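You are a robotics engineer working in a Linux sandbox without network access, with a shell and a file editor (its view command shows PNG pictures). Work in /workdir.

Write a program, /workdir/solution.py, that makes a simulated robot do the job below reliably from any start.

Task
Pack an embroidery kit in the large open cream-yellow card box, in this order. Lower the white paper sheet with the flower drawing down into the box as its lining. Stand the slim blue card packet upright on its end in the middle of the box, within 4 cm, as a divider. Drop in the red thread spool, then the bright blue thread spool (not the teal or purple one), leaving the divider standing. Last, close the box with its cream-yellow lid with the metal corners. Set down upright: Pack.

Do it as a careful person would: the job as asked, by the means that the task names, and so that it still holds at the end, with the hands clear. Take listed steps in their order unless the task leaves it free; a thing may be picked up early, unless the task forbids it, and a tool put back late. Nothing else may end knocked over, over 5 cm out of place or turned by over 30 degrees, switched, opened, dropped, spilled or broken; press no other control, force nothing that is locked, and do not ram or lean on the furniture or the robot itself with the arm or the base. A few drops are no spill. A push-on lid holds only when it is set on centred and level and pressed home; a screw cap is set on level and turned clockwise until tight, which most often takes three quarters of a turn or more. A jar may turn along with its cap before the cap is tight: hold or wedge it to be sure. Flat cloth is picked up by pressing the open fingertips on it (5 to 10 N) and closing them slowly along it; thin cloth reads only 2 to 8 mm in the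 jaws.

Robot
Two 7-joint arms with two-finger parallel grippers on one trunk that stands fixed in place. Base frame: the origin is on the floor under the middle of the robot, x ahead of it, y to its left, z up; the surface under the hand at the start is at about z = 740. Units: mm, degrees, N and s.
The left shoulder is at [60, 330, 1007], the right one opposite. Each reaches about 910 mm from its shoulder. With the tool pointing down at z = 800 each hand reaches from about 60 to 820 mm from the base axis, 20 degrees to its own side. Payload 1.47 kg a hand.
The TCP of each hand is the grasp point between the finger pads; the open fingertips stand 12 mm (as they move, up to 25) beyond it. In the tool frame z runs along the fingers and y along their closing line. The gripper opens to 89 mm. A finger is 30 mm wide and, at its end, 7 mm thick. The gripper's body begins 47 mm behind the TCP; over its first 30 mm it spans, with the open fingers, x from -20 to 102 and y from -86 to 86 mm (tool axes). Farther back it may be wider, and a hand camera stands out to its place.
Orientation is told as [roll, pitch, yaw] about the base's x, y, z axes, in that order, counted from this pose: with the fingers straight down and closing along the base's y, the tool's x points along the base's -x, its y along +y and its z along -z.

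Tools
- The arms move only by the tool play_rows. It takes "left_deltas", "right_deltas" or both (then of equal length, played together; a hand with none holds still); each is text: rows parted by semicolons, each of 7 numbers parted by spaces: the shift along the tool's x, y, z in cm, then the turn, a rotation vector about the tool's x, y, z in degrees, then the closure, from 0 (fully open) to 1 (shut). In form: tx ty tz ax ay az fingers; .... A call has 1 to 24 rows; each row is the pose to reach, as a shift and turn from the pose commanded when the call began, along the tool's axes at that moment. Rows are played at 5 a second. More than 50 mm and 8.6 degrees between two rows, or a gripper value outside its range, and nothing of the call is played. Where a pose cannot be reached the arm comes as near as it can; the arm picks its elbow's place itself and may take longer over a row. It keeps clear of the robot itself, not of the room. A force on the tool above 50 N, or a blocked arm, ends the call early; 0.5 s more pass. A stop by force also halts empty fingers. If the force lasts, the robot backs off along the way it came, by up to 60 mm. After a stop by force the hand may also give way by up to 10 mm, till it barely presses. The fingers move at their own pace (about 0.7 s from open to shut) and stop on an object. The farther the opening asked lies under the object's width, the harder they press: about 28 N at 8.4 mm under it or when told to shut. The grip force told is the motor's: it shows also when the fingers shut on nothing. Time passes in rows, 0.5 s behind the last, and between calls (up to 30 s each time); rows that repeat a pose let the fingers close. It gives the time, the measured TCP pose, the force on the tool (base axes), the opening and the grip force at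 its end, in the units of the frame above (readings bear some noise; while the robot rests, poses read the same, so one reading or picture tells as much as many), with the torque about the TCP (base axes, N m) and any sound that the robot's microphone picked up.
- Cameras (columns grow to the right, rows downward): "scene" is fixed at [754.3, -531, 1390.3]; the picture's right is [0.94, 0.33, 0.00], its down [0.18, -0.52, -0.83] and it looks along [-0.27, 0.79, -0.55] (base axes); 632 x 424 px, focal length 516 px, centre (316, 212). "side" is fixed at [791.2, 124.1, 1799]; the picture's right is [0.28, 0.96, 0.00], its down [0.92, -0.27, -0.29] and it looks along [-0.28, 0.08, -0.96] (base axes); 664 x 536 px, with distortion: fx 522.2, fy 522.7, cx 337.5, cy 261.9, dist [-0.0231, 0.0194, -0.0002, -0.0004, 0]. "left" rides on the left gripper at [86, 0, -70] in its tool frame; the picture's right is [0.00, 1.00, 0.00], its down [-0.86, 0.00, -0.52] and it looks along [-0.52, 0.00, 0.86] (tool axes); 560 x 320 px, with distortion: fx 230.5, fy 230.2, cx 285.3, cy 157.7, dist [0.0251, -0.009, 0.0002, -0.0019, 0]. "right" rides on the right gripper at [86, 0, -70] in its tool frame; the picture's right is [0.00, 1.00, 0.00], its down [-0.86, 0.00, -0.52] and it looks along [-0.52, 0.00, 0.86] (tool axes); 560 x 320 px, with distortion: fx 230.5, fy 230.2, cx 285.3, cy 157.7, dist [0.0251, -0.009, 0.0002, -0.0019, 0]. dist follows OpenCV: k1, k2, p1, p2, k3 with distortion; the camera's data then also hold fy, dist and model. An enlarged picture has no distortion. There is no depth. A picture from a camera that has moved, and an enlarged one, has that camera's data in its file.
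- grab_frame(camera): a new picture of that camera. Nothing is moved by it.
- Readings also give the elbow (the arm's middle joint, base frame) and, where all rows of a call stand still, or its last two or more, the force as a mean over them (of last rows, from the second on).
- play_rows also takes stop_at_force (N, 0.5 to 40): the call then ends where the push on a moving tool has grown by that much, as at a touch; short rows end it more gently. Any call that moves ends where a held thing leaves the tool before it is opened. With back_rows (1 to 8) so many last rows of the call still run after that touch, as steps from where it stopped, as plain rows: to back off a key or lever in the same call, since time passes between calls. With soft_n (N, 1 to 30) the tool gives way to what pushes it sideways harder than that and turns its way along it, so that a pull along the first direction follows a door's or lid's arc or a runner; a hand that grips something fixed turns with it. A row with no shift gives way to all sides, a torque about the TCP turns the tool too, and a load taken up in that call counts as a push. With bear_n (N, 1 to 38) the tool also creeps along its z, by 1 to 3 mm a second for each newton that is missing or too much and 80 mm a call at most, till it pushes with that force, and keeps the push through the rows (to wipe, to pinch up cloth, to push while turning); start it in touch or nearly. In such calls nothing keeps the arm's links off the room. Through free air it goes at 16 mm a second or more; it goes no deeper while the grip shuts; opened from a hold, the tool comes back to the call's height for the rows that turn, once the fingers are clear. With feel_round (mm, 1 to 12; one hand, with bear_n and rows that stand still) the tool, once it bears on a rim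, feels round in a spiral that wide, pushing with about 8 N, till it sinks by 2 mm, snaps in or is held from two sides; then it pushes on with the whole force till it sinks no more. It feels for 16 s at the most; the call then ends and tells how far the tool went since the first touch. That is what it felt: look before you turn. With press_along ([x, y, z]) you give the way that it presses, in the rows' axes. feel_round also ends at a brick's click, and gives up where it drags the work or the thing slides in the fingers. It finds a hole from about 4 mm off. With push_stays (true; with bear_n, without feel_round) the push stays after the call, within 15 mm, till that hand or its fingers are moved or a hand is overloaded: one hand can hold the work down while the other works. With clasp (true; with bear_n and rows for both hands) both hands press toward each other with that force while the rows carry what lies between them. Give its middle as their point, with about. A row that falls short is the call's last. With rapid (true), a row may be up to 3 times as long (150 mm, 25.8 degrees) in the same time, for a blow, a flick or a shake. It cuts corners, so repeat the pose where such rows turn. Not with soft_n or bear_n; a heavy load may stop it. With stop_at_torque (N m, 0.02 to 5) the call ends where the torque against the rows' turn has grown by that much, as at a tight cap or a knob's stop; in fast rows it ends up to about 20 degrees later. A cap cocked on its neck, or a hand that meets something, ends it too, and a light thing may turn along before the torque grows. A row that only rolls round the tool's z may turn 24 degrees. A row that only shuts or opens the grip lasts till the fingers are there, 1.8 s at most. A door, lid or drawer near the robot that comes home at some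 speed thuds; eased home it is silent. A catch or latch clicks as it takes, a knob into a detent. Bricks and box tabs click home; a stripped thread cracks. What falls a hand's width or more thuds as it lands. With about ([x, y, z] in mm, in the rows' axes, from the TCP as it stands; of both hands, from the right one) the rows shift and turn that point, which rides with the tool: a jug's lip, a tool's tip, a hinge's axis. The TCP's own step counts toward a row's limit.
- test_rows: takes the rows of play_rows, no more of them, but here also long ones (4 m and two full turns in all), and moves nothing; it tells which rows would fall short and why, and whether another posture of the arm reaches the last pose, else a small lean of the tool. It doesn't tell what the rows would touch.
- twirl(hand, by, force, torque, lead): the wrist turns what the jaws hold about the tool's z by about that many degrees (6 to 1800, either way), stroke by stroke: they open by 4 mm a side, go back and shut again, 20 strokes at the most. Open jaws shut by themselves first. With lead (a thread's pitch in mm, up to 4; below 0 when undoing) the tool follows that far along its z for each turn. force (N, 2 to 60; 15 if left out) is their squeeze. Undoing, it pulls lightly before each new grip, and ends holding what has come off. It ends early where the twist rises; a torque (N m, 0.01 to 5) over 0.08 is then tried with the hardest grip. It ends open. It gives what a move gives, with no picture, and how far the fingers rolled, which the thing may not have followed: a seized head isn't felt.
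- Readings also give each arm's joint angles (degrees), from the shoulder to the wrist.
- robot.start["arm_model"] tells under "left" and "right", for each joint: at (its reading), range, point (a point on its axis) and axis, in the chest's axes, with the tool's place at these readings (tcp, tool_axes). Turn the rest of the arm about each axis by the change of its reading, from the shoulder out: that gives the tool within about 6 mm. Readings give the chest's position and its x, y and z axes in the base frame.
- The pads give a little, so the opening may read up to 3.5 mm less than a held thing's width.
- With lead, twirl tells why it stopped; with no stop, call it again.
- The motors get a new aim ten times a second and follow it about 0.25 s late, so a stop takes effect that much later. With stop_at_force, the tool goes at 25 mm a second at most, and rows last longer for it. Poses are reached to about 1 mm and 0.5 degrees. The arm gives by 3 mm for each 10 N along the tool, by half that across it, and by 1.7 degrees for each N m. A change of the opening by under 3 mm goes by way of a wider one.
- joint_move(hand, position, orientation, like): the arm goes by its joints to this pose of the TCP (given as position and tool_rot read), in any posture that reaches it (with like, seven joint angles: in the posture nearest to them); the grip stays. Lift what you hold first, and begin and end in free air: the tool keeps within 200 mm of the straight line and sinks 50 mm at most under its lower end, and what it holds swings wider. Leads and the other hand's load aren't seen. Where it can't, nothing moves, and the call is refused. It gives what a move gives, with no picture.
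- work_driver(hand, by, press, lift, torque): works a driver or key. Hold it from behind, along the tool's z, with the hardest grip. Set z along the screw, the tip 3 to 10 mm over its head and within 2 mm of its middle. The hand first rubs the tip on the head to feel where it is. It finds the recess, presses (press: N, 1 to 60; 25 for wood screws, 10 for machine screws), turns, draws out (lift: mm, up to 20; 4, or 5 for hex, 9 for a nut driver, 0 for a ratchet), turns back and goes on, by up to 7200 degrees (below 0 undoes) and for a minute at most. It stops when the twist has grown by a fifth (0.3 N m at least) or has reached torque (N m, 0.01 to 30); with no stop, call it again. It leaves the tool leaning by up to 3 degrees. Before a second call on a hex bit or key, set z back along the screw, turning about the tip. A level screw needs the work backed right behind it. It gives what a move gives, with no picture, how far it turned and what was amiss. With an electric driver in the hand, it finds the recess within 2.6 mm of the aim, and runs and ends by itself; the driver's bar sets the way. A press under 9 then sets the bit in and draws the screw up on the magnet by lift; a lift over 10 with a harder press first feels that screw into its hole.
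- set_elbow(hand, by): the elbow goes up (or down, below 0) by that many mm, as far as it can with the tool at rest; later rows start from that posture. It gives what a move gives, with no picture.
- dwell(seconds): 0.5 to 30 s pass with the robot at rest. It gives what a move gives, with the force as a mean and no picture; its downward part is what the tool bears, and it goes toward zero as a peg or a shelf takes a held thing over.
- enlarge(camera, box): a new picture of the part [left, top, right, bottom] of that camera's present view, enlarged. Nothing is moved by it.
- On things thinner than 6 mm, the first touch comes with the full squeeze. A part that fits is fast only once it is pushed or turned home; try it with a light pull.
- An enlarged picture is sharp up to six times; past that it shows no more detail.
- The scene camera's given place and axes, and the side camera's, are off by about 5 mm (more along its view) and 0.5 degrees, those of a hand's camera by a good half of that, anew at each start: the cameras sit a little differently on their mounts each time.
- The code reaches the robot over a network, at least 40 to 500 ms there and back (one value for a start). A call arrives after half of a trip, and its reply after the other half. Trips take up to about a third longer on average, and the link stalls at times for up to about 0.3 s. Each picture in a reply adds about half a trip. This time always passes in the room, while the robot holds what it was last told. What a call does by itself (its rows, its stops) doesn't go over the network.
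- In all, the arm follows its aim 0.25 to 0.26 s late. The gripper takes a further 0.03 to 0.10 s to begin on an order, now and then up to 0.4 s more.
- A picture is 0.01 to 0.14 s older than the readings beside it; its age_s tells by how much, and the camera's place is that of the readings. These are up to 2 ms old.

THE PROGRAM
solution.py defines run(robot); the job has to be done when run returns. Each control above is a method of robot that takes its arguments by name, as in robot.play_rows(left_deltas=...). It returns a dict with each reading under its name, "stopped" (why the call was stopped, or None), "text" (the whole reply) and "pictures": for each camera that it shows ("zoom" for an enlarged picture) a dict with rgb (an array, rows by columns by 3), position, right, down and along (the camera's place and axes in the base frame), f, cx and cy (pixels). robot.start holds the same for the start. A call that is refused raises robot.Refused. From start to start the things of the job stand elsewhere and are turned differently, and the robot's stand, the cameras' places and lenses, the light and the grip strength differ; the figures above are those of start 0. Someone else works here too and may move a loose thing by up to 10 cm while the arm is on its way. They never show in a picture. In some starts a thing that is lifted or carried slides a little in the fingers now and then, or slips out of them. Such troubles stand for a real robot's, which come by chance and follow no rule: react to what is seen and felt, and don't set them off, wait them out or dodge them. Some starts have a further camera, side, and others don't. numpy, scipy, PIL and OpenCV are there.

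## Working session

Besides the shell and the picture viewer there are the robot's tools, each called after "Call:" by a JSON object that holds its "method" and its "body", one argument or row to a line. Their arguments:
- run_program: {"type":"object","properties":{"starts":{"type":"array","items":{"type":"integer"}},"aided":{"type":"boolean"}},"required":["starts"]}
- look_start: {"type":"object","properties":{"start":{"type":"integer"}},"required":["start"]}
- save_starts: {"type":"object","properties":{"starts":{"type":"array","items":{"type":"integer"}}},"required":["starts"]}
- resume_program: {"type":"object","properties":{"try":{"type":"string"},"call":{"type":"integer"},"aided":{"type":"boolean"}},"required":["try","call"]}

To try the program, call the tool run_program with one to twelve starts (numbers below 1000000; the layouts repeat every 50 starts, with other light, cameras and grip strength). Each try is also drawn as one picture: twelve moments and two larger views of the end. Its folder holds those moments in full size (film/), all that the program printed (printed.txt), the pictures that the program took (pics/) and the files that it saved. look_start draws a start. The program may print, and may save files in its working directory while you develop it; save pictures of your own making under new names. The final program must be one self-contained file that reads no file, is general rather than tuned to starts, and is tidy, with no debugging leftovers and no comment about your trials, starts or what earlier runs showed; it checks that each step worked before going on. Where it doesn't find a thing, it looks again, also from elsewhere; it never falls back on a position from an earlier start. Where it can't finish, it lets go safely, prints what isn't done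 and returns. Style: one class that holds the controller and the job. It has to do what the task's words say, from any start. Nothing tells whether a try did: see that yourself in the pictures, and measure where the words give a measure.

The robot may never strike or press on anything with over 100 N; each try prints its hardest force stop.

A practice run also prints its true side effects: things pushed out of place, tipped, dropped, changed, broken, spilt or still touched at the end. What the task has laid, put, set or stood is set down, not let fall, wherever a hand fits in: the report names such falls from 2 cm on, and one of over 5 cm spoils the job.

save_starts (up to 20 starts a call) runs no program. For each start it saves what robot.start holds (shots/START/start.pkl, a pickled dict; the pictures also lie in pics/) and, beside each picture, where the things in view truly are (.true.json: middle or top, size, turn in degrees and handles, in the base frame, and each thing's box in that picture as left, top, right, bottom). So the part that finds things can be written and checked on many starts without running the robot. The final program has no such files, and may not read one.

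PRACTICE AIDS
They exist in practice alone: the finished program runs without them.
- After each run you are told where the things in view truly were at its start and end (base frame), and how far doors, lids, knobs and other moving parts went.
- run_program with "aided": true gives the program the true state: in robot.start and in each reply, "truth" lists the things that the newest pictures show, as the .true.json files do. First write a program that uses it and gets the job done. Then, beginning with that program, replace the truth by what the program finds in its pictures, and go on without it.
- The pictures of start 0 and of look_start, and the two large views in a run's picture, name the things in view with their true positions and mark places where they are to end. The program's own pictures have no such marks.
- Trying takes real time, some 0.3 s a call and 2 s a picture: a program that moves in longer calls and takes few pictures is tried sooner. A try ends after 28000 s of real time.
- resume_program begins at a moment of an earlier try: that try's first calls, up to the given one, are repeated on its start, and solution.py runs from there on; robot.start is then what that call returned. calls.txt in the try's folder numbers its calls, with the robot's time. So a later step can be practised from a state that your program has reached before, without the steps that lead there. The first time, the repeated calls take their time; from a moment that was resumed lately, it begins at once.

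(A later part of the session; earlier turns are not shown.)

Call:
{"method": "run_program", "body": {
  "starts": [0,1,2,3,4,5,6,7,8,9,10,11],
  "aided": true
}}

```text
start 0: the program ran to its end; ended at 35 s after 16 calls; force stops 0; side effects: none; picture: runs/042_start0/film.png
truly, at the start (base frame, mm): pattern sheet middle [480.0, 300.0, 740.0]; cream storage box middle [740.0, 220.0, 802.0], turned 0.0 degrees; bead pack middle [566.0, 535.0, 795.0], turned 170.0 degrees; cream storage box top [740.0, 220.0, 744.0], turned 0.0 degrees; thread spool middle [450.0, 450.0, 755.0], turned -105.0 degrees; thread spool middle [450.0, 530.0, 755.0], turned -105.0 degrees; cream storage box lid middle [430.0, 0.0, 835.0], turned 0.0 degrees; archive box lid middle [430.0, 0.0, 806.0], turned 0.0 degrees; archive box middle [430.0, 0.0, 778.0], turned 0.0 degrees; lint roller middle [610.0, 710.0, 766.0], turned -85.0 degrees
truly, at the end (base frame, mm): pattern sheet middle [787.0, 222.0, 747.0]; cream storage box middle [767.0, 199.0, 802.0], turned 0.0 degrees; bead pack middle [566.0, 535.0, 795.0], turned 170.0 degrees; cream storage box top [767.0, 199.0, 744.0], turned 0.0 degrees; thread spool middle [450.0, 450.0, 755.0], turned -105.0 degrees; thread spool middle [450.0, 530.0, 755.0], turned -105.0 degrees; cream storage box lid middle [430.0, 0.0, 835.0], turned 0.0 degrees; bobbin middle [925.0, 355.0, 746.0], turned -90.0 degrees; thread spool middle [970.0, 300.0, 768.0], turned -90.0 degrees; teal iron dial middle [996.0, 102.0, 830.0], turned to 0.0 degrees (shut 0.0, open 270.0); bobbin middle [915.0, 400.0, 746.0], turned -90.0 degrees; teal iron middle [996.0, 102.0, 824.0], turned 82.0 degrees; thread spool middle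 [990.0, 355.0, 768.0], turned -90.0 degrees; teal iron rest middle [995.0, 100.0, 746.0], turned -90.0 degrees; embroidery hoop middle [823.0, 502.0, 744.0], turned 40.0 degrees; thread spool middle [975.0, 410.0, 768.0], turned -90.0 degrees
truly, parts that move: teal iron dial turns from 0 (shut) to 270 (open) degrees: 0 at the start, 0 to 0 on the way, 0 at the end
0L | m[-7. -6.] | h31 m[ 0. -4.] | up legs5..35 crest38 | in legs29..37 crest33 | end [ 20.  24. -58.] h 15.0

start 1: the program ran to its end; ended at 38 s after 18 calls; force stops 0; side effects: none; picture: runs/042_start1/film.png
truly, at the start (base frame, mm): pattern sheet middle [480.0, 250.0, 740.0]; cream storage box middle [729.0, 134.0, 802.0], turned 13.0 degrees; bead pack middle [428.0, 536.0, 795.0], turned 161.0 degrees; cream storage box top [729.0, 134.0, 744.0], turned 13.0 degrees; thread spool middle [450.0, 400.0, 755.0], turned -105.0 degrees; thread spool middle [450.0, 480.0, 755.0], turned -105.0 degrees; cream storage box lid middle [430.0, -50.0, 835.0], turned 0.0 degrees; archive box lid middle [430.0, -50.0, 806.0], turned 0.0 degrees; archive box middle [430.0, -50.0, 778.0], turned 0.0 degrees
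truly, at the end (base frame, mm): pattern sheet middle [724.0, 144.0, 747.0]; cream storage box middle [729.0, 134.0, 802.0], turned 13.0 degrees; bead pack middle [428.0, 536.0, 795.0], turned 161.0 degrees; cream storage box top [729.0, 134.0, 744.0], turned 13.0 degrees; thread spool middle [450.0, 400.0, 755.0], turned -105.0 degrees; thread spool middle [450.0, 480.0, 755.0], turned -105.0 degrees; cream storage box lid middle [430.0, -50.0, 835.0], turned 0.0 degrees; archive box lid middle [430.0, -50.0, 806.0], turned 0.0 degrees; teal iron dial middle [996.0, 52.0, 830.0], turned to 0.0 degrees (shut 0.0, open 270.0); teal iron middle [996.0, 52.0, 824.0], turned 82.0 degrees; thread spool middle [970.0, 250.0, 768.0], turned -90.0 degrees; bobbin middle [925.0, 305.0, 746.0], turned -90.0 degrees; teal iron rest middle [995.0, 50.0, 746.0], turned -90.0 degrees; bobbin middle [915.0, 350.0, 746.0], turned -90.0 degrees; archive box middle [430.0, -50.0, 778.0], turned 0.0 degrees; thread spool middle [990.0, 305.0, 768.0], turned -90.0 degrees
truly, parts that move: teal iron dial turns from 0 (shut) to 270 (open) degrees: 0 at the start, 0 to 0 on the way, 0 at the end
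0L | m[-4.  2.] | h33 m[-3.  7.] | up legs-5..35 crest36 | in legs12..45 crest40 | end [ -5.    9.8 -58. ] h 8.0

start 2: the program ran to its end; ended at 41 s after 16 calls; force stops 0; side effects: none; picture: runs/042_start2/film.png
truly, at the start (base frame, mm): pattern sheet middle [480.0, 200.0, 740.0]; cream storage box middle [741.0, 58.0, 802.0], turned -1.0 degrees; bead pack middle [493.0, 566.0, 795.0], turned 110.0 degrees; cream storage box top [741.0, 58.0, 744.0], turned -1.0 degrees; thread spool middle [450.0, 350.0, 755.0], turned -105.0 degrees; thread spool middle [450.0, 430.0, 755.0], turned -105.0 degrees; cream storage box lid middle [430.0, -100.0, 835.0], turned 0.0 degrees; archive box lid middle [430.0, -100.0, 806.0], turned 0.0 degrees; archive box middle [430.0, -100.0, 778.0], turned 0.0 degrees
truly, at the end (base frame, mm): pattern sheet middle [739.0, 49.0, 748.0]; cream storage box middle [740.0, 55.0, 802.0], turned 0.0 degrees; bead pack middle [493.0, 566.0, 795.0], turned 110.0 degrees; cream storage box top [740.0, 55.0, 744.0], turned 0.0 degrees; thread spool middle [450.0, 350.0, 755.0], turned -105.0 degrees; thread spool middle [450.0, 430.0, 755.0], turned -105.0 degrees; cream storage box lid middle [430.0, -100.0, 835.0], turned 0.0 degrees; teal iron dial middle [996.0, 2.0, 830.0], turned to 0.0 degrees (shut 0.0, open 270.0); teal iron middle [996.0, 2.0, 824.0], turned 82.0 degrees; archive box lid middle [430.0, -100.0, 806.0], turned 0.0 degrees; thread spool middle [970.0, 200.0, 768.0], turned -90.0 degrees; teal iron rest middle [995.0, 0.0, 746.0], turned -90.0 degrees; bobbin middle [925.0, 255.0, 746.0], turned -90.0 degrees; bobbin middle [915.0, 300.0, 746.0], turned -90.0 degrees;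 archive box middle [430.0, -100.0, 778.0], turned 0.0 degrees; thread spool middle [990.0, 255.0, 768.0], turned -90.0 degrees
truly, parts that move: teal iron dial turns from 0 (shut) to 270 (open) degrees: 0 at the start, 0 to 0 on the way, 0 at the end
0L | m[ 5. -8.] | h31 m[ 8. -4.] | up legs6..35 crest38 | in legs2..33 crest36 | end [ -1.8  -5.8 -58. ] h 13.0

start 3: the program ran to its end; ended at 35 s after 16 calls; force stops 0; side effects: none; picture: runs/042_start3/film.png
truly, at the start (base frame, mm): pattern sheet middle [430.0, 300.0, 740.0]; cream storage box middle [694.0, 172.0, 802.0], turned -6.0 degrees; bead pack middle [317.0, 538.0, 795.0], turned 60.0 degrees; cream storage box top [694.0, 172.0, 744.0], turned -6.0 degrees; thread spool middle [400.0, 450.0, 755.0], turned -105.0 degrees; thread spool middle [400.0, 530.0, 755.0], turned -105.0 degrees; cream storage box lid middle [380.0, 0.0, 835.0], turned 0.0 degrees; archive box lid middle [380.0, 0.0, 806.0], turned 0.0 degrees; archive box middle [380.0, 0.0, 778.0], turned 0.0 degrees
truly, at the end (base frame, mm): pattern sheet middle [684.0, 169.0, 751.0]; cream storage box middle [694.0, 172.0, 802.0], turned -6.0 degrees; bead pack middle [317.0, 538.0, 795.0], turned 60.0 degrees; cream storage box top [694.0, 172.0, 744.0], turned -6.0 degrees; thread spool middle [400.0, 450.0, 755.0], turned -105.0 degrees; thread spool middle [400.0, 530.0, 755.0], turned -105.0 degrees; cream storage box lid middle [380.0, 0.0, 835.0], turned 0.0 degrees; teal iron dial middle [946.0, 102.0, 830.0], turned to 0.0 degrees (shut 0.0, open 270.0); teal iron middle [946.0, 102.0, 824.0], turned 82.0 degrees; thread spool middle [920.0, 300.0, 768.0], turned -90.0 degrees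; bobbin middle [875.0, 355.0, 746.0], turned -90.0 degrees; teal iron rest middle [945.0, 100.0, 746.0], turned -90.0 degrees; archive box lid middle [380.0, 0.0, 806.0], turned 0.0 degrees; bobbin middle [865.0, 400.0, 746.0], turned -90.0 degrees; thread spool middle [940.0, 355.0, 768.0], turned -90.0 degrees; thread spool middle [925.0, 410.0, 768.0], turned -90.0 degrees
truly, parts that move: teal iron dial turns from 0 (shut) to 270 (open) degrees: 0 at the start, 0 to 0 on the way, 0 at the end
1 | m[-1. -6.] | h30 m[  4. -12.] | up legs30..32 crest38 | in legs18..36 crest41 | end [ -9.8  -2.5 -58. ] h 19.0

start 4: the program ran to its end; ended at 44 s after 17 calls; force stops 0; side effects: none; picture: runs/042_start4/film.png
truly, at the start (base frame, mm): pattern sheet middle [430.0, 300.0, 740.0]; cream storage box middle [660.0, 212.0, 802.0], turned -176.0 degrees; bead pack middle [490.0, 554.0, 795.0], turned -163.0 degrees; cream storage box top [660.0, 212.0, 744.0], turned -176.0 degrees; thread spool middle [400.0, 450.0, 755.0], turned -105.0 degrees; thread spool middle [400.0, 530.0, 755.0], turned -105.0 degrees; cream storage box lid middle [380.0, 0.0, 835.0], turned 0.0 degrees; archive box lid middle [380.0, 0.0, 806.0], turned 0.0 degrees; lint roller middle [560.0, 710.0, 766.0], turned -85.0 degrees; archive box middle [380.0, 0.0, 778.0], turned 0.0 degrees
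truly, at the end (base frame, mm): pattern sheet middle [653.0, 213.0, 749.0]; cream storage box middle [660.0, 212.0, 802.0], turned -176.0 degrees; bead pack middle [490.0, 554.0, 795.0], turned -163.0 degrees; cream storage box top [660.0, 212.0, 744.0], turned -176.0 degrees; thread spool middle [400.0, 450.0, 755.0], turned -105.0 degrees; thread spool middle [400.0, 530.0, 755.0], turned -105.0 degrees; cream storage box lid middle [380.0, 0.0, 835.0], turned 0.0 degrees; bobbin middle [875.0, 355.0, 746.0], turned -90.0 degrees; thread spool middle [920.0, 300.0, 768.0], turned -90.0 degrees; teal iron dial middle [946.0, 102.0, 830.0], turned to 0.0 degrees (shut 0.0, open 270.0); bobbin middle [865.0, 400.0, 746.0], turned -90.0 degrees; teal iron middle [946.0, 102.0, 824.0], turned 82.0 degrees; embroidery hoop middle [773.0, 502.0, 744.0], turned 40.0 degrees; thread spool middle [940.0, 355.0, 768.0], turned -90.0 degrees; archive box lid middle [380.0, 0.0, 806.0], turned 0.0 degrees; teal iron rest middle [945.0, 100.0, 746.0], turned -90.0 degrees
truly, parts that move: teal iron dial turns from 0 (shut) to 270 (open) degrees: 0 at the start, 0 to 0 on the way, 0 at the end
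1 | m[-11.  11.] | h33 m[-6.  7.] | up legs-8..37 crest36 | in legs24..44 crest39 | end [ -6.5   1.2 -58. ] h 17.0

start 5: the program ran to its end; ended at 39 s after 17 calls; force stops 0; side effects: none; picture: runs/042_start5/film.png
truly, at the start (base frame, mm): pattern sheet middle [480.0, 250.0, 740.0]; cream storage box middle [755.0, 142.0, 802.0], turned -176.0 degrees; bead pack middle [660.0, 473.0, 795.0], turned 117.0 degrees; cream storage box top [755.0, 142.0, 744.0], turned -176.0 degrees; thread spool middle [450.0, 400.0, 755.0], turned -105.0 degrees; thread spool middle [450.0, 480.0, 755.0], turned -105.0 degrees; cream storage box lid middle [430.0, -50.0, 835.0], turned 0.0 degrees; archive box lid middle [430.0, -50.0, 806.0], turned 0.0 degrees; archive box middle [430.0, -50.0, 778.0], turned 0.0 degrees
truly, at the end (base frame, mm): pattern sheet middle [757.0, 140.0, 752.0]; cream storage box middle [755.0, 142.0, 802.0], turned -176.0 degrees; bead pack middle [660.0, 473.0, 795.0], turned 117.0 degrees; cream storage box top [755.0, 142.0, 744.0], turned -176.0 degrees; thread spool middle [450.0, 400.0, 755.0], turned -105.0 degrees; thread spool middle [450.0, 480.0, 755.0], turned -105.0 degrees; cream storage box lid middle [430.0, -50.0, 835.0], turned 0.0 degrees; teal iron dial middle [996.0, 52.0, 830.0], turned to 0.0 degrees (shut 0.0, open 270.0); thread spool middle [970.0, 250.0, 768.0], turned -90.0 degrees; teal iron middle [996.0, 52.0, 824.0], turned 82.0 degrees; archive box lid middle [430.0, -50.0, 806.0], turned 0.0 degrees; bobbin middle [925.0, 305.0, 746.0], turned -90.0 degrees; teal iron rest middle [995.0, 50.0, 746.0], turned -90.0 degrees; bobbin middle [915.0, 350.0, 746.0], turned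 -90.0 degrees; thread spool middle [990.0, 305.0, 768.0], turned -90.0 degrees; archive box middle [430.0, -50.0, 778.0], turned 0.0 degrees
truly, parts that move: teal iron dial turns from 0 (shut) to 270 (open) degrees: 0 at the start, 0 to 0 on the way, 0 at the end
1 | m[-1. -1.] | h31 m[-10.  -6.] | up legs28..32 crest39 | in legs0..21 crest45 | end [  1.5  -1.5 -58. ] h 22.0

start 6: the program ran to its end; ended at 36 s after 16 calls; force stops 0; side effects: none; picture: runs/042_start6/film.png
truly, at the start (base frame, mm): pattern sheet middle [430.0, 250.0, 740.0]; cream storage box middle [710.0, 131.0, 802.0], turned -179.0 degrees; bead pack middle [480.0, 507.0, 795.0], turned -162.0 degrees; cream storage box top [710.0, 131.0, 744.0], turned -179.0 degrees; thread spool middle [400.0, 400.0, 755.0], turned -105.0 degrees; thread spool middle [400.0, 480.0, 755.0], turned -105.0 degrees; cream storage box lid middle [380.0, -50.0, 835.0], turned 0.0 degrees; archive box lid middle [380.0, -50.0, 806.0], turned 0.0 degrees; archive box middle [380.0, -50.0, 778.0], turned 0.0 degrees; lint roller middle [560.0, 660.0, 766.0], turned -85.0 degrees
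truly, at the end (base frame, mm): pattern sheet middle [712.0, 117.0, 747.0]; cream storage box middle [709.0, 128.0, 802.0], turned -179.0 degrees; bead pack middle [480.0, 507.0, 795.0], turned -162.0 degrees; cream storage box top [709.0, 128.0, 744.0], turned -179.0 degrees; thread spool middle [400.0, 400.0, 755.0], turned -105.0 degrees; thread spool middle [400.0, 480.0, 755.0], turned -105.0 degrees; cream storage box lid middle [380.0, -50.0, 835.0], turned 0.0 degrees; teal iron dial middle [946.0, 52.0, 830.0], turned to 0.0 degrees (shut 0.0, open 270.0); teal iron middle [946.0, 52.0, 824.0], turned 82.0 degrees; thread spool middle [920.0, 250.0, 768.0], turned -90.0 degrees; bobbin middle [875.0, 305.0, 746.0], turned -90.0 degrees; teal iron rest middle [945.0, 50.0, 746.0], turned -90.0 degrees; bobbin middle [865.0, 350.0, 746.0], turned -90.0 degrees; thread spool middle [940.0, 305.0, 768.0], turned -90.0 degrees; archive box lid middle [380.0, -50.0, 806.0], turned 0.0 degrees; thread spool middle [925.0, 360.0, 768.0], turned -90.0 degrees
truly, parts that move: teal iron dial turns from 0 (shut) to 270 (open) degrees: 0 at the start, 0 to 0 on the way, 0 at the end
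1L | m[-0. -9.] | h31 m[ -1. -10.] | up legs30..43 crest35 | in legs36..37 crest30 | end [  3.  -10.8 -62. ] h 14.0

start 7: the program ran to its end; ended at 36 s after 16 calls; force stops 0; side effects: none; picture: runs/042_start7/film.png
truly, at the start (base frame, mm): pattern sheet middle [480.0, 250.0, 740.0]; cream storage box middle [740.0, 170.0, 802.0], turned 0.0 degrees; bead pack middle [561.0, 188.0, 795.0], turned -39.0 degrees; cream storage box top [740.0, 170.0, 744.0], turned 0.0 degrees; thread spool middle [450.0, 400.0, 755.0], turned -105.0 degrees; thread spool middle [450.0, 480.0, 755.0], turned -105.0 degrees; cream storage box lid middle [430.0, -50.0, 835.0], turned 0.0 degrees; archive box lid middle [430.0, -50.0, 806.0], turned 0.0 degrees; archive box middle [430.0, -50.0, 778.0], turned 0.0 degrees
truly, at the end (base frame, mm): pattern sheet middle [730.0, 172.0, 747.0]; cream storage box middle [740.0, 170.0, 802.0], turned 0.0 degrees; bead pack middle [562.0, 188.0, 795.0], turned -40.0 degrees; cream storage box top [740.0, 170.0, 744.0], turned 0.0 degrees; thread spool middle [450.0, 400.0, 755.0], turned -105.0 degrees; thread spool middle [450.0, 480.0, 755.0], turned -105.0 degrees; cream storage box lid middle [430.0, -50.0, 835.0], turned 0.0 degrees; archive box lid middle [430.0, -50.0, 806.0], turned 0.0 degrees; bobbin middle [925.0, 305.0, 746.0], turned -90.0 degrees; thread spool middle [970.0, 250.0, 768.0], turned -90.0 degrees; bobbin middle [915.0, 350.0, 746.0], turned -90.0 degrees; teal iron dial middle [996.0, 52.0, 830.0], turned to 0.0 degrees (shut 0.0, open 270.0); teal iron middle [996.0, 52.0, 824.0], turned 82.0 degrees; thread spool middle [990.0, 305.0, 768.0], turned -90.0 degrees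; archive box middle [430.0, -50.0, 778.0], turned 0.0 degrees; teal iron rest middle [995.0, 50.0, 746.0], turned -90.0 degrees
truly, parts that move: teal iron dial turns from 0 (shut) to 270 (open) degrees: 0 at the start, 0 to 0 on the way, 0 at the end
1L | m[  4. -10.] | h32 m[  3. -14.] | up legs27..44 crest39 | in legs34..40 crest32 | end [-10.5   1.8 -58. ] h 11.0

start 8: the program ran to its end; ended at 36 s after 16 calls; force stops 0; side effects: none; picture: runs/042_start8/film.png
truly, at the start (base frame, mm): pattern sheet middle [380.0, 300.0, 740.0]; cream storage box middle [636.0, 159.0, 802.0], turned 177.0 degrees; bead pack middle [586.0, 497.0, 795.0], turned -71.0 degrees; cream storage box top [636.0, 159.0, 744.0], turned 177.0 degrees; thread spool middle [350.0, 450.0, 755.0], turned -105.0 degrees; thread spool middle [350.0, 530.0, 755.0], turned -105.0 degrees; cream storage box lid middle [330.0, 0.0, 835.0], turned 0.0 degrees; archive box lid middle [330.0, 0.0, 806.0], turned 0.0 degrees; lint roller middle [510.0, 710.0, 766.0], turned -85.0 degrees; archive box middle [330.0, 0.0, 778.0], turned 0.0 degrees; sponge middle [600.0, 660.0, 756.0]
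truly, at the end (base frame, mm): pattern sheet middle [618.0, 154.0, 744.0]; cream storage box middle [636.0, 158.0, 802.0], turned 176.0 degrees; bead pack middle [586.0, 497.0, 795.0], turned -71.0 degrees; cream storage box top [636.0, 158.0, 744.0], turned 176.0 degrees; thread spool middle [350.0, 450.0, 755.0], turned -105.0 degrees; thread spool middle [350.0, 530.0, 755.0], turned -105.0 degrees; cream storage box lid middle [330.0, 0.0, 835.0], turned 0.0 degrees; teal iron dial middle [896.0, 102.0, 830.0], turned to 0.0 degrees (shut 0.0, open 270.0); teal iron middle [896.0, 102.0, 824.0], turned 82.0 degrees; thread spool middle [870.0, 300.0, 768.0], turned -90.0 degrees; bobbin middle [825.0, 355.0, 746.0], turned -90.0 degrees; teal iron rest middle [895.0, 100.0, 746.0], turned -90.0 degrees; bobbin middle [815.0, 400.0, 746.0], turned -90.0 degrees; archive box lid middle [330.0, 0.0, 806.0], turned 0.0 degrees; thread spool middle [890.0, 355.0, 768.0], turned -90.0 degrees; archive box middle [330.0, 0.0, 778.0], turned 0.0 degrees
truly, parts that move: teal iron dial turns from 0 (shut) to 270 (open) degrees: 0 at the start, 0 to 0 on the way, 0 at the end
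1L | m[  3. -13.] | h34 m[-10. -11.] | up legs27..41 crest37 | in legs33..35 crest31 | end [-18.   -4.2 -62. ] h 14.0

start 9: the program ran to its end; ended at 48 s after 18 calls; force stops 1, the hardest at 142 N; side effects: none; picture: runs/042_start9/film.png
truly, at the start (base frame, mm): pattern sheet middle [430.0, 200.0, 740.0]; cream storage box middle [679.0, 151.0, 802.0], turned 95.0 degrees; bead pack middle [424.0, 570.0, 795.0], turned -133.0 degrees; cream storage box top [679.0, 151.0, 744.0], turned 95.0 degrees; thread spool middle [400.0, 350.0, 755.0], turned -105.0 degrees; thread spool middle [400.0, 430.0, 755.0], turned -105.0 degrees; cream storage box lid middle [380.0, -100.0, 835.0], turned 0.0 degrees; archive box lid middle [380.0, -100.0, 806.0], turned 0.0 degrees; archive box middle [380.0, -100.0, 778.0], turned 0.0 degrees
truly, at the end (base frame, mm): pattern sheet middle [730.0, 207.0, 754.0]; cream storage box middle [674.0, 146.0, 802.0], turned 95.0 degrees; bead pack middle [424.0, 570.0, 795.0], turned -133.0 degrees; cream storage box top [674.0, 146.0, 744.0], turned 95.0 degrees; thread spool middle [400.0, 350.0, 755.0], turned -105.0 degrees; thread spool middle [400.0, 430.0, 755.0], turned -105.0 degrees; cream storage box lid middle [380.0, -100.0, 835.0], turned 0.0 degrees; thread spool middle [920.0, 200.0, 768.0], turned -90.0 degrees; bobbin middle [875.0, 255.0, 746.0], turned -90.0 degrees; teal iron dial middle [946.0, 2.0, 830.0], turned to 0.0 degrees (shut 0.0, open 270.0); bobbin middle [865.0, 300.0, 746.0], turned -90.0 degrees; teal iron middle [946.0, 2.0, 824.0], turned 82.0 degrees; thread spool middle [940.0, 255.0, 768.0], turned -90.0 degrees; teal iron rest middle [945.0, 0.0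, 746.0], turned -90.0 degrees; thread spool middle [925.0, 310.0, 768.0], turned -90.0 degrees; embroidery hoop middle [773.0, 403.0, 744.0], turned 40.0 degrees
truly, parts that move: teal iron dial turns from 0 (shut) to 270 (open) degrees: 0 at the start, 0 to 0 on the way, 0 at the end
2 | m[-8. 15.] | h32 m[3. 6.] | up legs25..40 crest31 | in legs23..40 crest31 | end [ 55.8  59.8 -58. ] h 31.0

start 10: the program ran to its end; ended at 35 s after 16 calls; force stops 0; side effects: none; picture: runs/042_start10/film.png
truly, at the start (base frame, mm): pattern sheet middle [480.0, 250.0, 740.0]; cream storage box middle [769.0, 189.0, 802.0], turned 180.0 degrees; bead pack middle [600.0, 477.0, 795.0], turned -110.0 degrees; cream storage box top [769.0, 189.0, 744.0], turned 180.0 degrees; thread spool middle [450.0, 400.0, 755.0], turned -105.0 degrees; thread spool middle [450.0, 480.0, 755.0], turned -105.0 degrees; cream storage box lid middle [430.0, -50.0, 835.0], turned 0.0 degrees; archive box lid middle [430.0, -50.0, 806.0], turned 0.0 degrees; archive box middle [430.0, -50.0, 778.0], turned 0.0 degrees
truly, at the end (base frame, mm): pattern sheet middle [769.0, 186.0, 743.0]; cream storage box middle [769.0, 189.0, 802.0], turned 180.0 degrees; bead pack middle [600.0, 477.0, 795.0], turned -110.0 degrees; cream storage box top [769.0, 189.0, 744.0], turned 180.0 degrees; thread spool middle [450.0, 400.0, 755.0], turned -105.0 degrees; thread spool middle [450.0, 480.0, 755.0], turned -105.0 degrees; cream storage box lid middle [430.0, -50.0, 835.0], turned 0.0 degrees; thread spool middle [970.0, 250.0, 768.0], turned -90.0 degrees; bobbin middle [925.0, 305.0, 746.0], turned -90.0 degrees; bobbin middle [915.0, 350.0, 746.0],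 turned -90.0 degrees; teal iron dial middle [996.0, 52.0, 830.0], turned to 0.0 degrees (shut 0.0, open 270.0); thread spool middle [990.0, 305.0, 768.0], turned -90.0 degrees; teal iron middle [996.0, 52.0, 824.0], turned 82.0 degrees; thread spool middle [975.0, 360.0, 768.0], turned -90.0 degrees; teal iron rest middle [995.0, 50.0, 746.0], turned -90.0 degrees; embroidery hoop middle [823.0, 452.0, 744.0], turned 40.0 degrees
truly, parts that move: teal iron dial turns from 0 (shut) to 270 (open) degrees: 0 at the start, 0 to 0 on the way, 0 at the end
2 | m[ -0. -10.] | h33 m[-18.  -2.] | up legs25..38 crest40 | in legs3..34 crest42 | end [  0.   -3.2 -62. ] h 7.0

start 11: the program ran to its end; ended at 38 s after 17 calls; force stops 0; side effects: none; picture: runs/042_start11/film.png
truly, at the start (base frame, mm): pattern sheet middle [430.0, 250.0, 740.0]; cream storage box middle [690.0, 170.0, 802.0], turned 0.0 degrees; bead pack middle [524.0, 502.0, 795.0], turned -145.0 degrees; cream storage box top [690.0, 170.0, 744.0], turned 0.0 degrees; thread spool middle [400.0, 400.0, 755.0], turned -105.0 degrees; thread spool middle [400.0, 480.0, 755.0], turned -105.0 degrees; cream storage box lid middle [380.0, -50.0, 835.0], turned 0.0 degrees; archive box lid middle [380.0, -50.0, 806.0], turned 0.0 degrees; archive box middle [380.0, -50.0, 778.0], turned 0.0 degrees
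truly, at the end (base frame, mm): pattern sheet middle [681.0, 171.0, 750.0]; cream storage box middle [690.0, 170.0, 802.0], turned 0.0 degrees; bead pack middle [524.0, 502.0, 795.0], turned -145.0 degrees; cream storage box top [690.0, 170.0, 744.0], turned 0.0 degrees; thread spool middle [400.0, 400.0, 755.0], turned -105.0 degrees; thread spool middle [400.0, 480.0, 755.0], turned -105.0 degrees; cream storage box lid middle [380.0, -50.0, 835.0], turned 0.0 degrees; bobbin middle [875.0, 305.0, 746.0], turned -90.0 degrees; thread spool middle [920.0, 250.0, 768.0], turned -90.0 degrees; bobbin middle [865.0, 350.0, 746.0], turned -90.0 degrees; teal iron dial middle [946.0, 52.0, 830.0], turned to 0.0 degrees (shut 0.0, open 270.0); teal iron middle [946.0, 52.0, 824.0], turned 82.0 degrees; thread spool middle [940.0, 305.0, 768.0], turned -90.0 degrees; embroidery hoop middle [773.0, 452.0, 744.0], turned 40.0 degrees; teal iron rest middle [945.0, 50.0, 746.0], turned -90.0 degrees; thread spool middle [925.0, 360.0, 768.0], turned -90.0 degrees
truly, parts that move: teal iron dial turns from 0 (shut) to 270 (open) degrees: 0 at the start, 0 to 0 on the way, 0 at the end
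2L | m[-2. -4.] | h33 m[ 3. -5.] | up legs32..40 crest35 | in legs32..38 crest32 | end [-10.    1.2 -58. ] h 18.0
```

```bash
cd /workdir; ls; wc -l src/*.py; ls runs | tail -30
```

```text
S.pkl
base.py
dev_aided.py
dev_log.py
dev_x1.py
e1.py
e2.py
e3.py
ed.py
exp1.py
exp2.py
exp3.py
exp4.py
exp5.py
exp6.py
exp7.py
exp8.py
ink.npy
kin.py
m.png
mk.py
mont.py
mounts.pkl
mv.py
p1.py
p10.py
p11.py
p12.py
p2.py
p2.txt
p3.py
p4.py
p5.py
p6.py
p7.py
p8.py
p9.py
ph.py
pics
pl.py
q1.py
q10.py
q11.py
q12.py
q13.py
q14.py
q15.py
q16.py
q17.py
q2.py
q3.py
q4.py
q5.py
q6.py
q7.py
q8.py
q9.pkl
q9.py
runs
shots
show.py
sl.py
sm.py
solution.py
src
src_v1
st.py
start0
startid.py
summ.py
sv.py
t1.py
t2.py
t3.py
t4.py
t5.py
t6.py
tile.py
x1.py
x10.py
x11.py
x12.py
x2.py
x3.py
x4.py
x5.py
x6.py
x7.py
x8.py
x9.py
  106 src/00_head.py
  207 src/10_arm.py
  258 src/15_vision.py
  112 src/20_eye.py
  287 src/30_job.py
  173 src/40_lid.py
   66 src/50_run.py
 1209 total
037_start26
038_start30
039_start24
039_start30
040_start13
040_start21
040_start24
040_start3
040_start30
040_start8
041_start13
041_start16
041_start21
041_start24
041_start3
041_start30
041_start5
041_start9
042_start0
042_start1
042_start10
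042_start11
042_start2
042_start3
042_start4
042_start5
042_start6
042_start7
042_start8
042_start9
```

```bash
cd /workdir; cat src/00_head.py src/10_arm.py
```

```text
"""Packs an embroidery kit: lining sheet, divider, red spool, blue spool, lid.

Lengths are in mm, angles in degrees, forces in N, all in the base frame.
A pose is a position and a rotation matrix. The left hand places the contents;
both hands clasp the lid between them.
"""
from itertools import product
from types import SimpleNamespace as Record

import cv2
import numpy as np
from scipy.ndimage import map_coordinates
from scipy.optimize import least_squares, minimize
from scipy.spatial.transform import Rotation

UP = np.array([0.0, 0.0, 1.0])
DOWNWARD = np.diag([1.0, -1.0, -1.0])


def vec(*values):
    return np.array(values, float)


def unit(v):
    return v / max(np.linalg.norm(v), 1e-9)


def turned(rotation_vector):
    return Rotation.from_rotvec(rotation_vector, degrees=True).as_matrix()


def yawed(angle):
    c, s = np.cos(np.radians(angle)), np.sin(np.radians(angle))
    return np.array([[c, -s, 0.0], [s, c, 0.0], [0.0, 0.0, 1.0]])


def azimuth(v):
    return np.degrees(np.arctan2(v[1], v[0]))


def wrapped(angle, period=360):
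    return (angle + period / 2) % period - period / 2


def excess(value, limit, scale):
    """A cost that is zero up to the limit and grows with the square beyond it."""
    return (max(value - limit, 0.0) / scale) ** 2


class KitPacker:
    """The controller and the job."""

    HANDS = ("left", "right")
    TABLE = 740.0
    FLOOR = 744.0
    RIM = 864.0
    WALL = 3.0
    TRAVEL = 990.0
    OPEN = 89.0
    REACH = 628.0
    SQUEEZE = 22.0
    CLASP_GAP = 64.0
    LARGE = ("box", "lid")
    SPOOLS = ("red spool", "blue spool")
    CONTENTS = ("sheet", "packet") + SPOOLS
    SIZE = {
        "box": vec(230, 299, 124),
        "lid": vec(238, 307, 32),
        "sheet": vec(105, 148, 1),
        "packet": vec(44, 20, 110),
        "red spool": vec(56, 30, 30),
        "blue spool": vec(56, 30, 30),
    }
    # The space that a held thing may fill, along the tool's axes.
    BULK = {
        "sheet": ((-55, 55), (-22, 22), (-15, 95)),
        "packet": ((-50, 25), (-22, 22), (-15, 95)),
        "red spool": ((-30, 30), (-15, 15), (-8, 28)),
        "blue spool": ((-30, 30), (-15, 15), (-8, 28)),
    }
    CAMERA = vec(86, 0, -70)
    MOUNT_PLAY = vec(3, 3, 6, 0.3, 0.3, 0.3)
    THREAD = {"red spool": (22.5, 14.0), "blue spool": (21.5, 11.3)}
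    # The least match of an outline (for the sheet, of its drawing) that counts as seeing the thing.
    CONVINCING = {"box": 0.48, "lid": 0.48, "sheet": 0.5, "packet": 0.67, "red spool": 0.67, "blue spool": 0.67}
    # Hue, its tolerance, and the least saturation.
    COLOUR = {"packet": (181, 31, 0.21), "red spool": (4, 10, 0.36), "blue spool": (223, 11, 0.25)}

    def __init__(self, robot):
        self.robot = robot
        self.state = dict(robot.start)
        self.gap = {hand: self.OPEN for hand in self.HANDS}
        chest = np.array(robot.start["chest position"], float)
        self.shoulder = {hand: chest + robot.start["arm_model"][hand]["point"][0] for hand in self.HANDS}
        self.white = {hand: (0, np.ones(3)) for hand in self.HANDS}
        self.mount = {hand: np.zeros(6) for hand in self.HANDS}
        self.tolerance = 4.0
        self.things = {}
        self.sightings = []
        self.spare_place = None
        self.packet_top = UP
        self.carrying = None
        self.slipped = False
        self.clasp = None
        self.done = set()

    # ------------------------------------------------------------------ the arms

    def call(self, control, **arguments):
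        reply = getattr(self.robot, control)(**arguments)
        self.state.update(reply)
        return reply

    def pose(self, hand):
        turn = Rotation.from_euler("xyz", self.state[hand + "_tool_rot"], degrees=True).as_matrix()
        return np.array(self.state[hand + "_position"], float), turn @ yawed(180) @ DOWNWARD

    def force(self, hand):
        return np.array(self.state[hand + "_ft_force"], float)

    @staticmethod
    def tool(heading, pitch=0.0):
        """Fingers down, the camera's side facing the heading, the fingers pitched toward that side."""
        return yawed(heading) @ DOWNWARD @ turned([0, pitch, 0])

    @staticmethod
    def lean_and_heading(R):
        """Splits a tool rotation into its lean from the vertical (a rotation vector) and its heading."""
        axis = np.cross(-UP, R[:, 2])
        lean = unit(axis) * np.degrees(np.arctan2(np.linalg.norm(axis), -R[2, 2]))
        return lean, azimuth(turned(-lean) @ R[:, 0])

    def posture(self, hand, p, R):
        """Shoulder-to-wrist distance, wrist roll and wrist bend at a pose, with the elbow up."""
        upper, fore, kink = 297.7, 351.2, np.radians(12.75)
        z = R[:, 2]
        flange = p - 247 * z - self.shoulder[hand]
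        forearm = unit(flange)
        for _ in range(4):
            offset = unit(forearm - (forearm @ z) * z)
            wrist = flange - 76 * offset
            distance = np.linalg.norm(wrist)
            line = wrist / distance
            dip = kink + np.arccos(np.clip((fore**2 + distance**2 - upper**2) / (2 * fore * distance), -1, 1))
            forearm = line * np.cos(dip) + unit(line[2] * line - UP) * np.sin(dip)
        return distance, azimuth(offset @ R), np.degrees(np.arccos(np.clip(forearm @ z, -1, 1)))

    def strain(self, hand, p, R):
        """A cost that grows as a pose nears the arm's limits."""
        distance, roll, bend = self.posture(hand, p, R)
        return (excess(distance, 600, 10) + excess(distance, 636, 1) + excess(-distance, -260, 15)
                + excess(abs(roll), 135, 10) + excess(abs(roll), 166, 1) + excess(-bend, -22, 5))

    def within_reach(self, hand, p, R):
        """The rotation, leaned away from the shoulder as far as it takes to reach the position."""
        axis = unit(np.cross(p - self.shoulder[hand], UP))
        for lean in range(45):
            leaned = turned(axis * lean) @ R
            if self.posture(hand, p, leaned)[0] <= self.REACH:
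                break
        return leaned

    def line(self, hand, p, R, gap, step):
        """Rows from the present pose to another one, turning the way that the wrist's range allows."""
        p0, R0 = self.pose(hand)
        lean0, heading0 = self.lean_and_heading(R0)
        lean, heading = self.lean_and_heading(R)
        turn = wrapped(heading - heading0)
        if abs(turn) > 5 or np.linalg.norm((p - p0)[:2]) > 50:
            roll = self.state[hand + "_joint angles"][6] * (1 if hand == "left" else -1)
            roll += turn - wrapped(azimuth(p - self.shoulder[hand]) - azimuth(p0 - self.shoulder[hand]))
            turn += 360 * round((self.posture(hand, p, R)[1] - roll) / 360)
        count = max(np.linalg.norm(p - p0) / step, np.hypot(turn, np.linalg.norm(lean - lean0)) / 7.5, 1)
        return [(p0 + (p - p0) * k, turned(lean0 + (lean - lean0) * k) @ self.tool(heading0 + turn * k), gap)
                for k in np.linspace(0, 1, int(np.ceil(count)) + 1)[1:]]

    def play(self, rows, pivot=None, **options):
        """Plays (position, rotation, opening) rows for each hand given; tells why the call stopped.

        With a pivot, the positions are those of that point, which rides with both hands.
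        """
        if pivot is not None:
            p, R = self.pose("right")
            options["about"] = [float(value) for value in (pivot - p) @ R]
        for hand, poses in rows.items():
            p0, R0 = self.pose(hand)
            p0 = p0 if pivot is None else pivot
            options[hand + "_deltas"] = ";".join(
                " ".join("%.4f" % value for value in (
                    *((p - p0) @ R0 / 10), *Rotation.from_matrix(R0.T @ R).as_rotvec(degrees=True),
                    1 - gap / self.OPEN))
                for p, R, gap in poses)
            self.gap[hand] = poses[-1][2]
        stopped = self.call("play_rows", **options)["stopped"]
        self.slipped |= "left the tool" in (stopped or "")
        return stopped

    def move(self, goals, gap=None, step=40.0, **options):
        """Moves the hands straight to their (position, rotation) goals; tells why they stopped short."""
        for _ in range(6):
            rows = {hand: self.line(hand, p, R, self.gap[hand] if gap is None else gap, step)
                    for hand, (p, R) in goals.items()}
            count = max(map(len, rows.values()))
            stopped = self.play({hand: (poses + poses[-1:] * count)[:min(count, 24)]
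                                 for hand, poses in rows.items()}, **options)
            if stopped:
                return stopped
            if count <= 24 and all(np.linalg.norm(self.pose(hand)[0] - goals[hand][0]) < 6 for hand in goals):
                return None
        raise RuntimeError("an arm cannot reach where it has to go")

    def go(self, p, R=None, hand="left", **options):
        return self.move({hand: (p, self.pose(hand)[1] if R is None else R)}, **options)

    def grip(self, gap, rows=1, hand="left"):
        """Brings the fingers to an opening in so many rows, with the hand at rest."""
        p, R = self.pose(hand)
        self.play({hand: [(p, R, g) for g in np.linspace(self.gap[hand], gap, rows + 1)[1:]] + [(p, R, gap)]})

    def rise(self, height, hand="left", **options):
        p, R = self.pose(hand)
        if p[2] < height - 5:
            p[2] = height
            return self.go(p, self.within_reach(hand, p, R), hand, **options)
        return None

    def travel(self, p, R, hand="left", **options):
        """Goes up, across and down to a pose, leaning the tool where the arm is too short otherwise."""
        here = self.pose(hand)[0]
        stopped = None
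        if np.linalg.norm((p - here)[:2]) > 30 or (self.pose(hand)[1].T @ R).trace() < 2.8:
            stopped = self.rise(self.TRAVEL, hand, **options)
            if p[2] < self.TRAVEL and not stopped:
                above = vec(p[0], p[1], self.TRAVEL)
                stopped = self.go(above, self.within_reach(hand, above, R), hand, **options)
        return stopped or self.go(p, self.within_reach(hand, p, R), hand, **options)

    def park(self, hand):
        side = 1 if hand == "left" else -1
        self.travel(vec(430, 440 * side, 1120), self.tool(15 * side, 15), hand, gap=self.OPEN)

    # ------------------------------------------------------------------ room for the hand

    @staticmethod
    def fingertip(gap):
        """How far the fingertips stand beyond the TCP at an opening."""
        return np.interp(gap, [20, 36, 45, 54, 62, 70, 80, 89], [25, 24.4, 23.5, 22.3, 20.8, 18.8, 15.8, 12.2])

    def depth(self, R, gap):
        """How far the lowest edge of the fingertips lies below the TCP."""
        return -R[2, 2] * self.fingertip(gap) + 15 * abs(R[2, 0])

    def hand_blocks(self, gap):
        """The gripper, its camera and the wrist as blocks of points in the tool frame, the fingers first."""
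        tip, knuckle = self.fingertip(gap), gap / 2 + 14
        elbow, low = np.interp(gap, [0, 45, 89], [54, 73, 87]), np.interp(gap, [0, 45, 89], [-32, -40, -50])
        blocks = [(-15, 15, gap / 2, knuckle, -25, tip), (-15, 15, knuckle, (knuckle + elbow) / 2, low, low + 15),
                  (-15, 15, elbow - 1, elbow, low - 40, low), (-38, 38, 0, 53, -150, -47), (-57, -33, 0, 17, -123, -83),
                  (76, 110, 0, 14, -98, -63), (38, 80, 0, 8, -120, -88)]
        return [vec(1, side, 1) * list(product(*(np.linspace(a, b, 2 + int((b - a) / spacing))
                                                 for a, b, spacing in zip(block[::2], block[1::2], (14, 14, 30)))))
                for block in blocks for side in (1, -1)]

    def hand_points(self, gap):
        return np.vstack(self.hand_blocks(gap))

    def corners(self, name, thing):
        return thing.p + np.array(list(product((-0.5, 0.5), repeat=3))) * self.SIZE[name] @ thing.R.T

    def extent(self, name, direction):
        return np.abs(direction @ self.things[name].R) @ self.SIZE[name]

    def prisms(self, without=(), hollow=False):
        """The known things as upright prisms (middle, turn, half sizes, top); the box solid or as walls."""
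        prisms = []
        for name, thing in self.things.items():
            if name in without or name == "sheet":
                continue
            turn = yawed(thing.yaw)
            half = np.abs(turn.T @ thing.R) @ self.SIZE[name] / 2
            if name == "box" and hollow:
                for axis, sign in product((0, 1), (-1, 1)):
                    middle = thing.p + turn[:, axis] * sign * (half[axis] - self.WALL + 200)
                    prisms.append((middle, turn, vec(200, 200), self.RIM))
            else:
                prisms.append((thing.p, turn, half[:2] + (vec(12, 0) if name == "lid" else 0), thing.p[2] + half[2]))
        return prisms

    @staticmethod
    def clearance(points, prisms):
        """The least distance from points to prisms; below zero where they overlap."""
        least = 99.0
        for middle, turn, half, top in prisms:
            beyond = np.column_stack([np.abs((points - middle) @ turn[:, :2]) - half, points[:, 2] - top])
            distance = np.linalg.norm(np.maximum(beyond, 0), axis=1) + np.minimum(beyond.max(axis=1), 0)
            least = min(least, distance.min())
        return least

    def choose(self, options, prisms, what):
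        """The cheapest of some left-hand poses, counting their own cost, strain and the room for their points."""
        best, least = None, 150.0
        for option in sorted(options, key=lambda option: option.cost):
            if option.cost >= least:
                break
            cost = option.cost + self.strain("left", option.p, option.R)
            if cost < least:
                room = self.clearance(option.p + option.points @ option.R.T, prisms)
                cost += excess(-room, -16, 3) + excess(-room, -6, 0.6)
                if cost < least:
                    best, least = Record(**{**vars(option), "cost": cost, "room": room}), cost
        if best is None:
            raise RuntimeError("the hand has no room to " + what)
        return best
```

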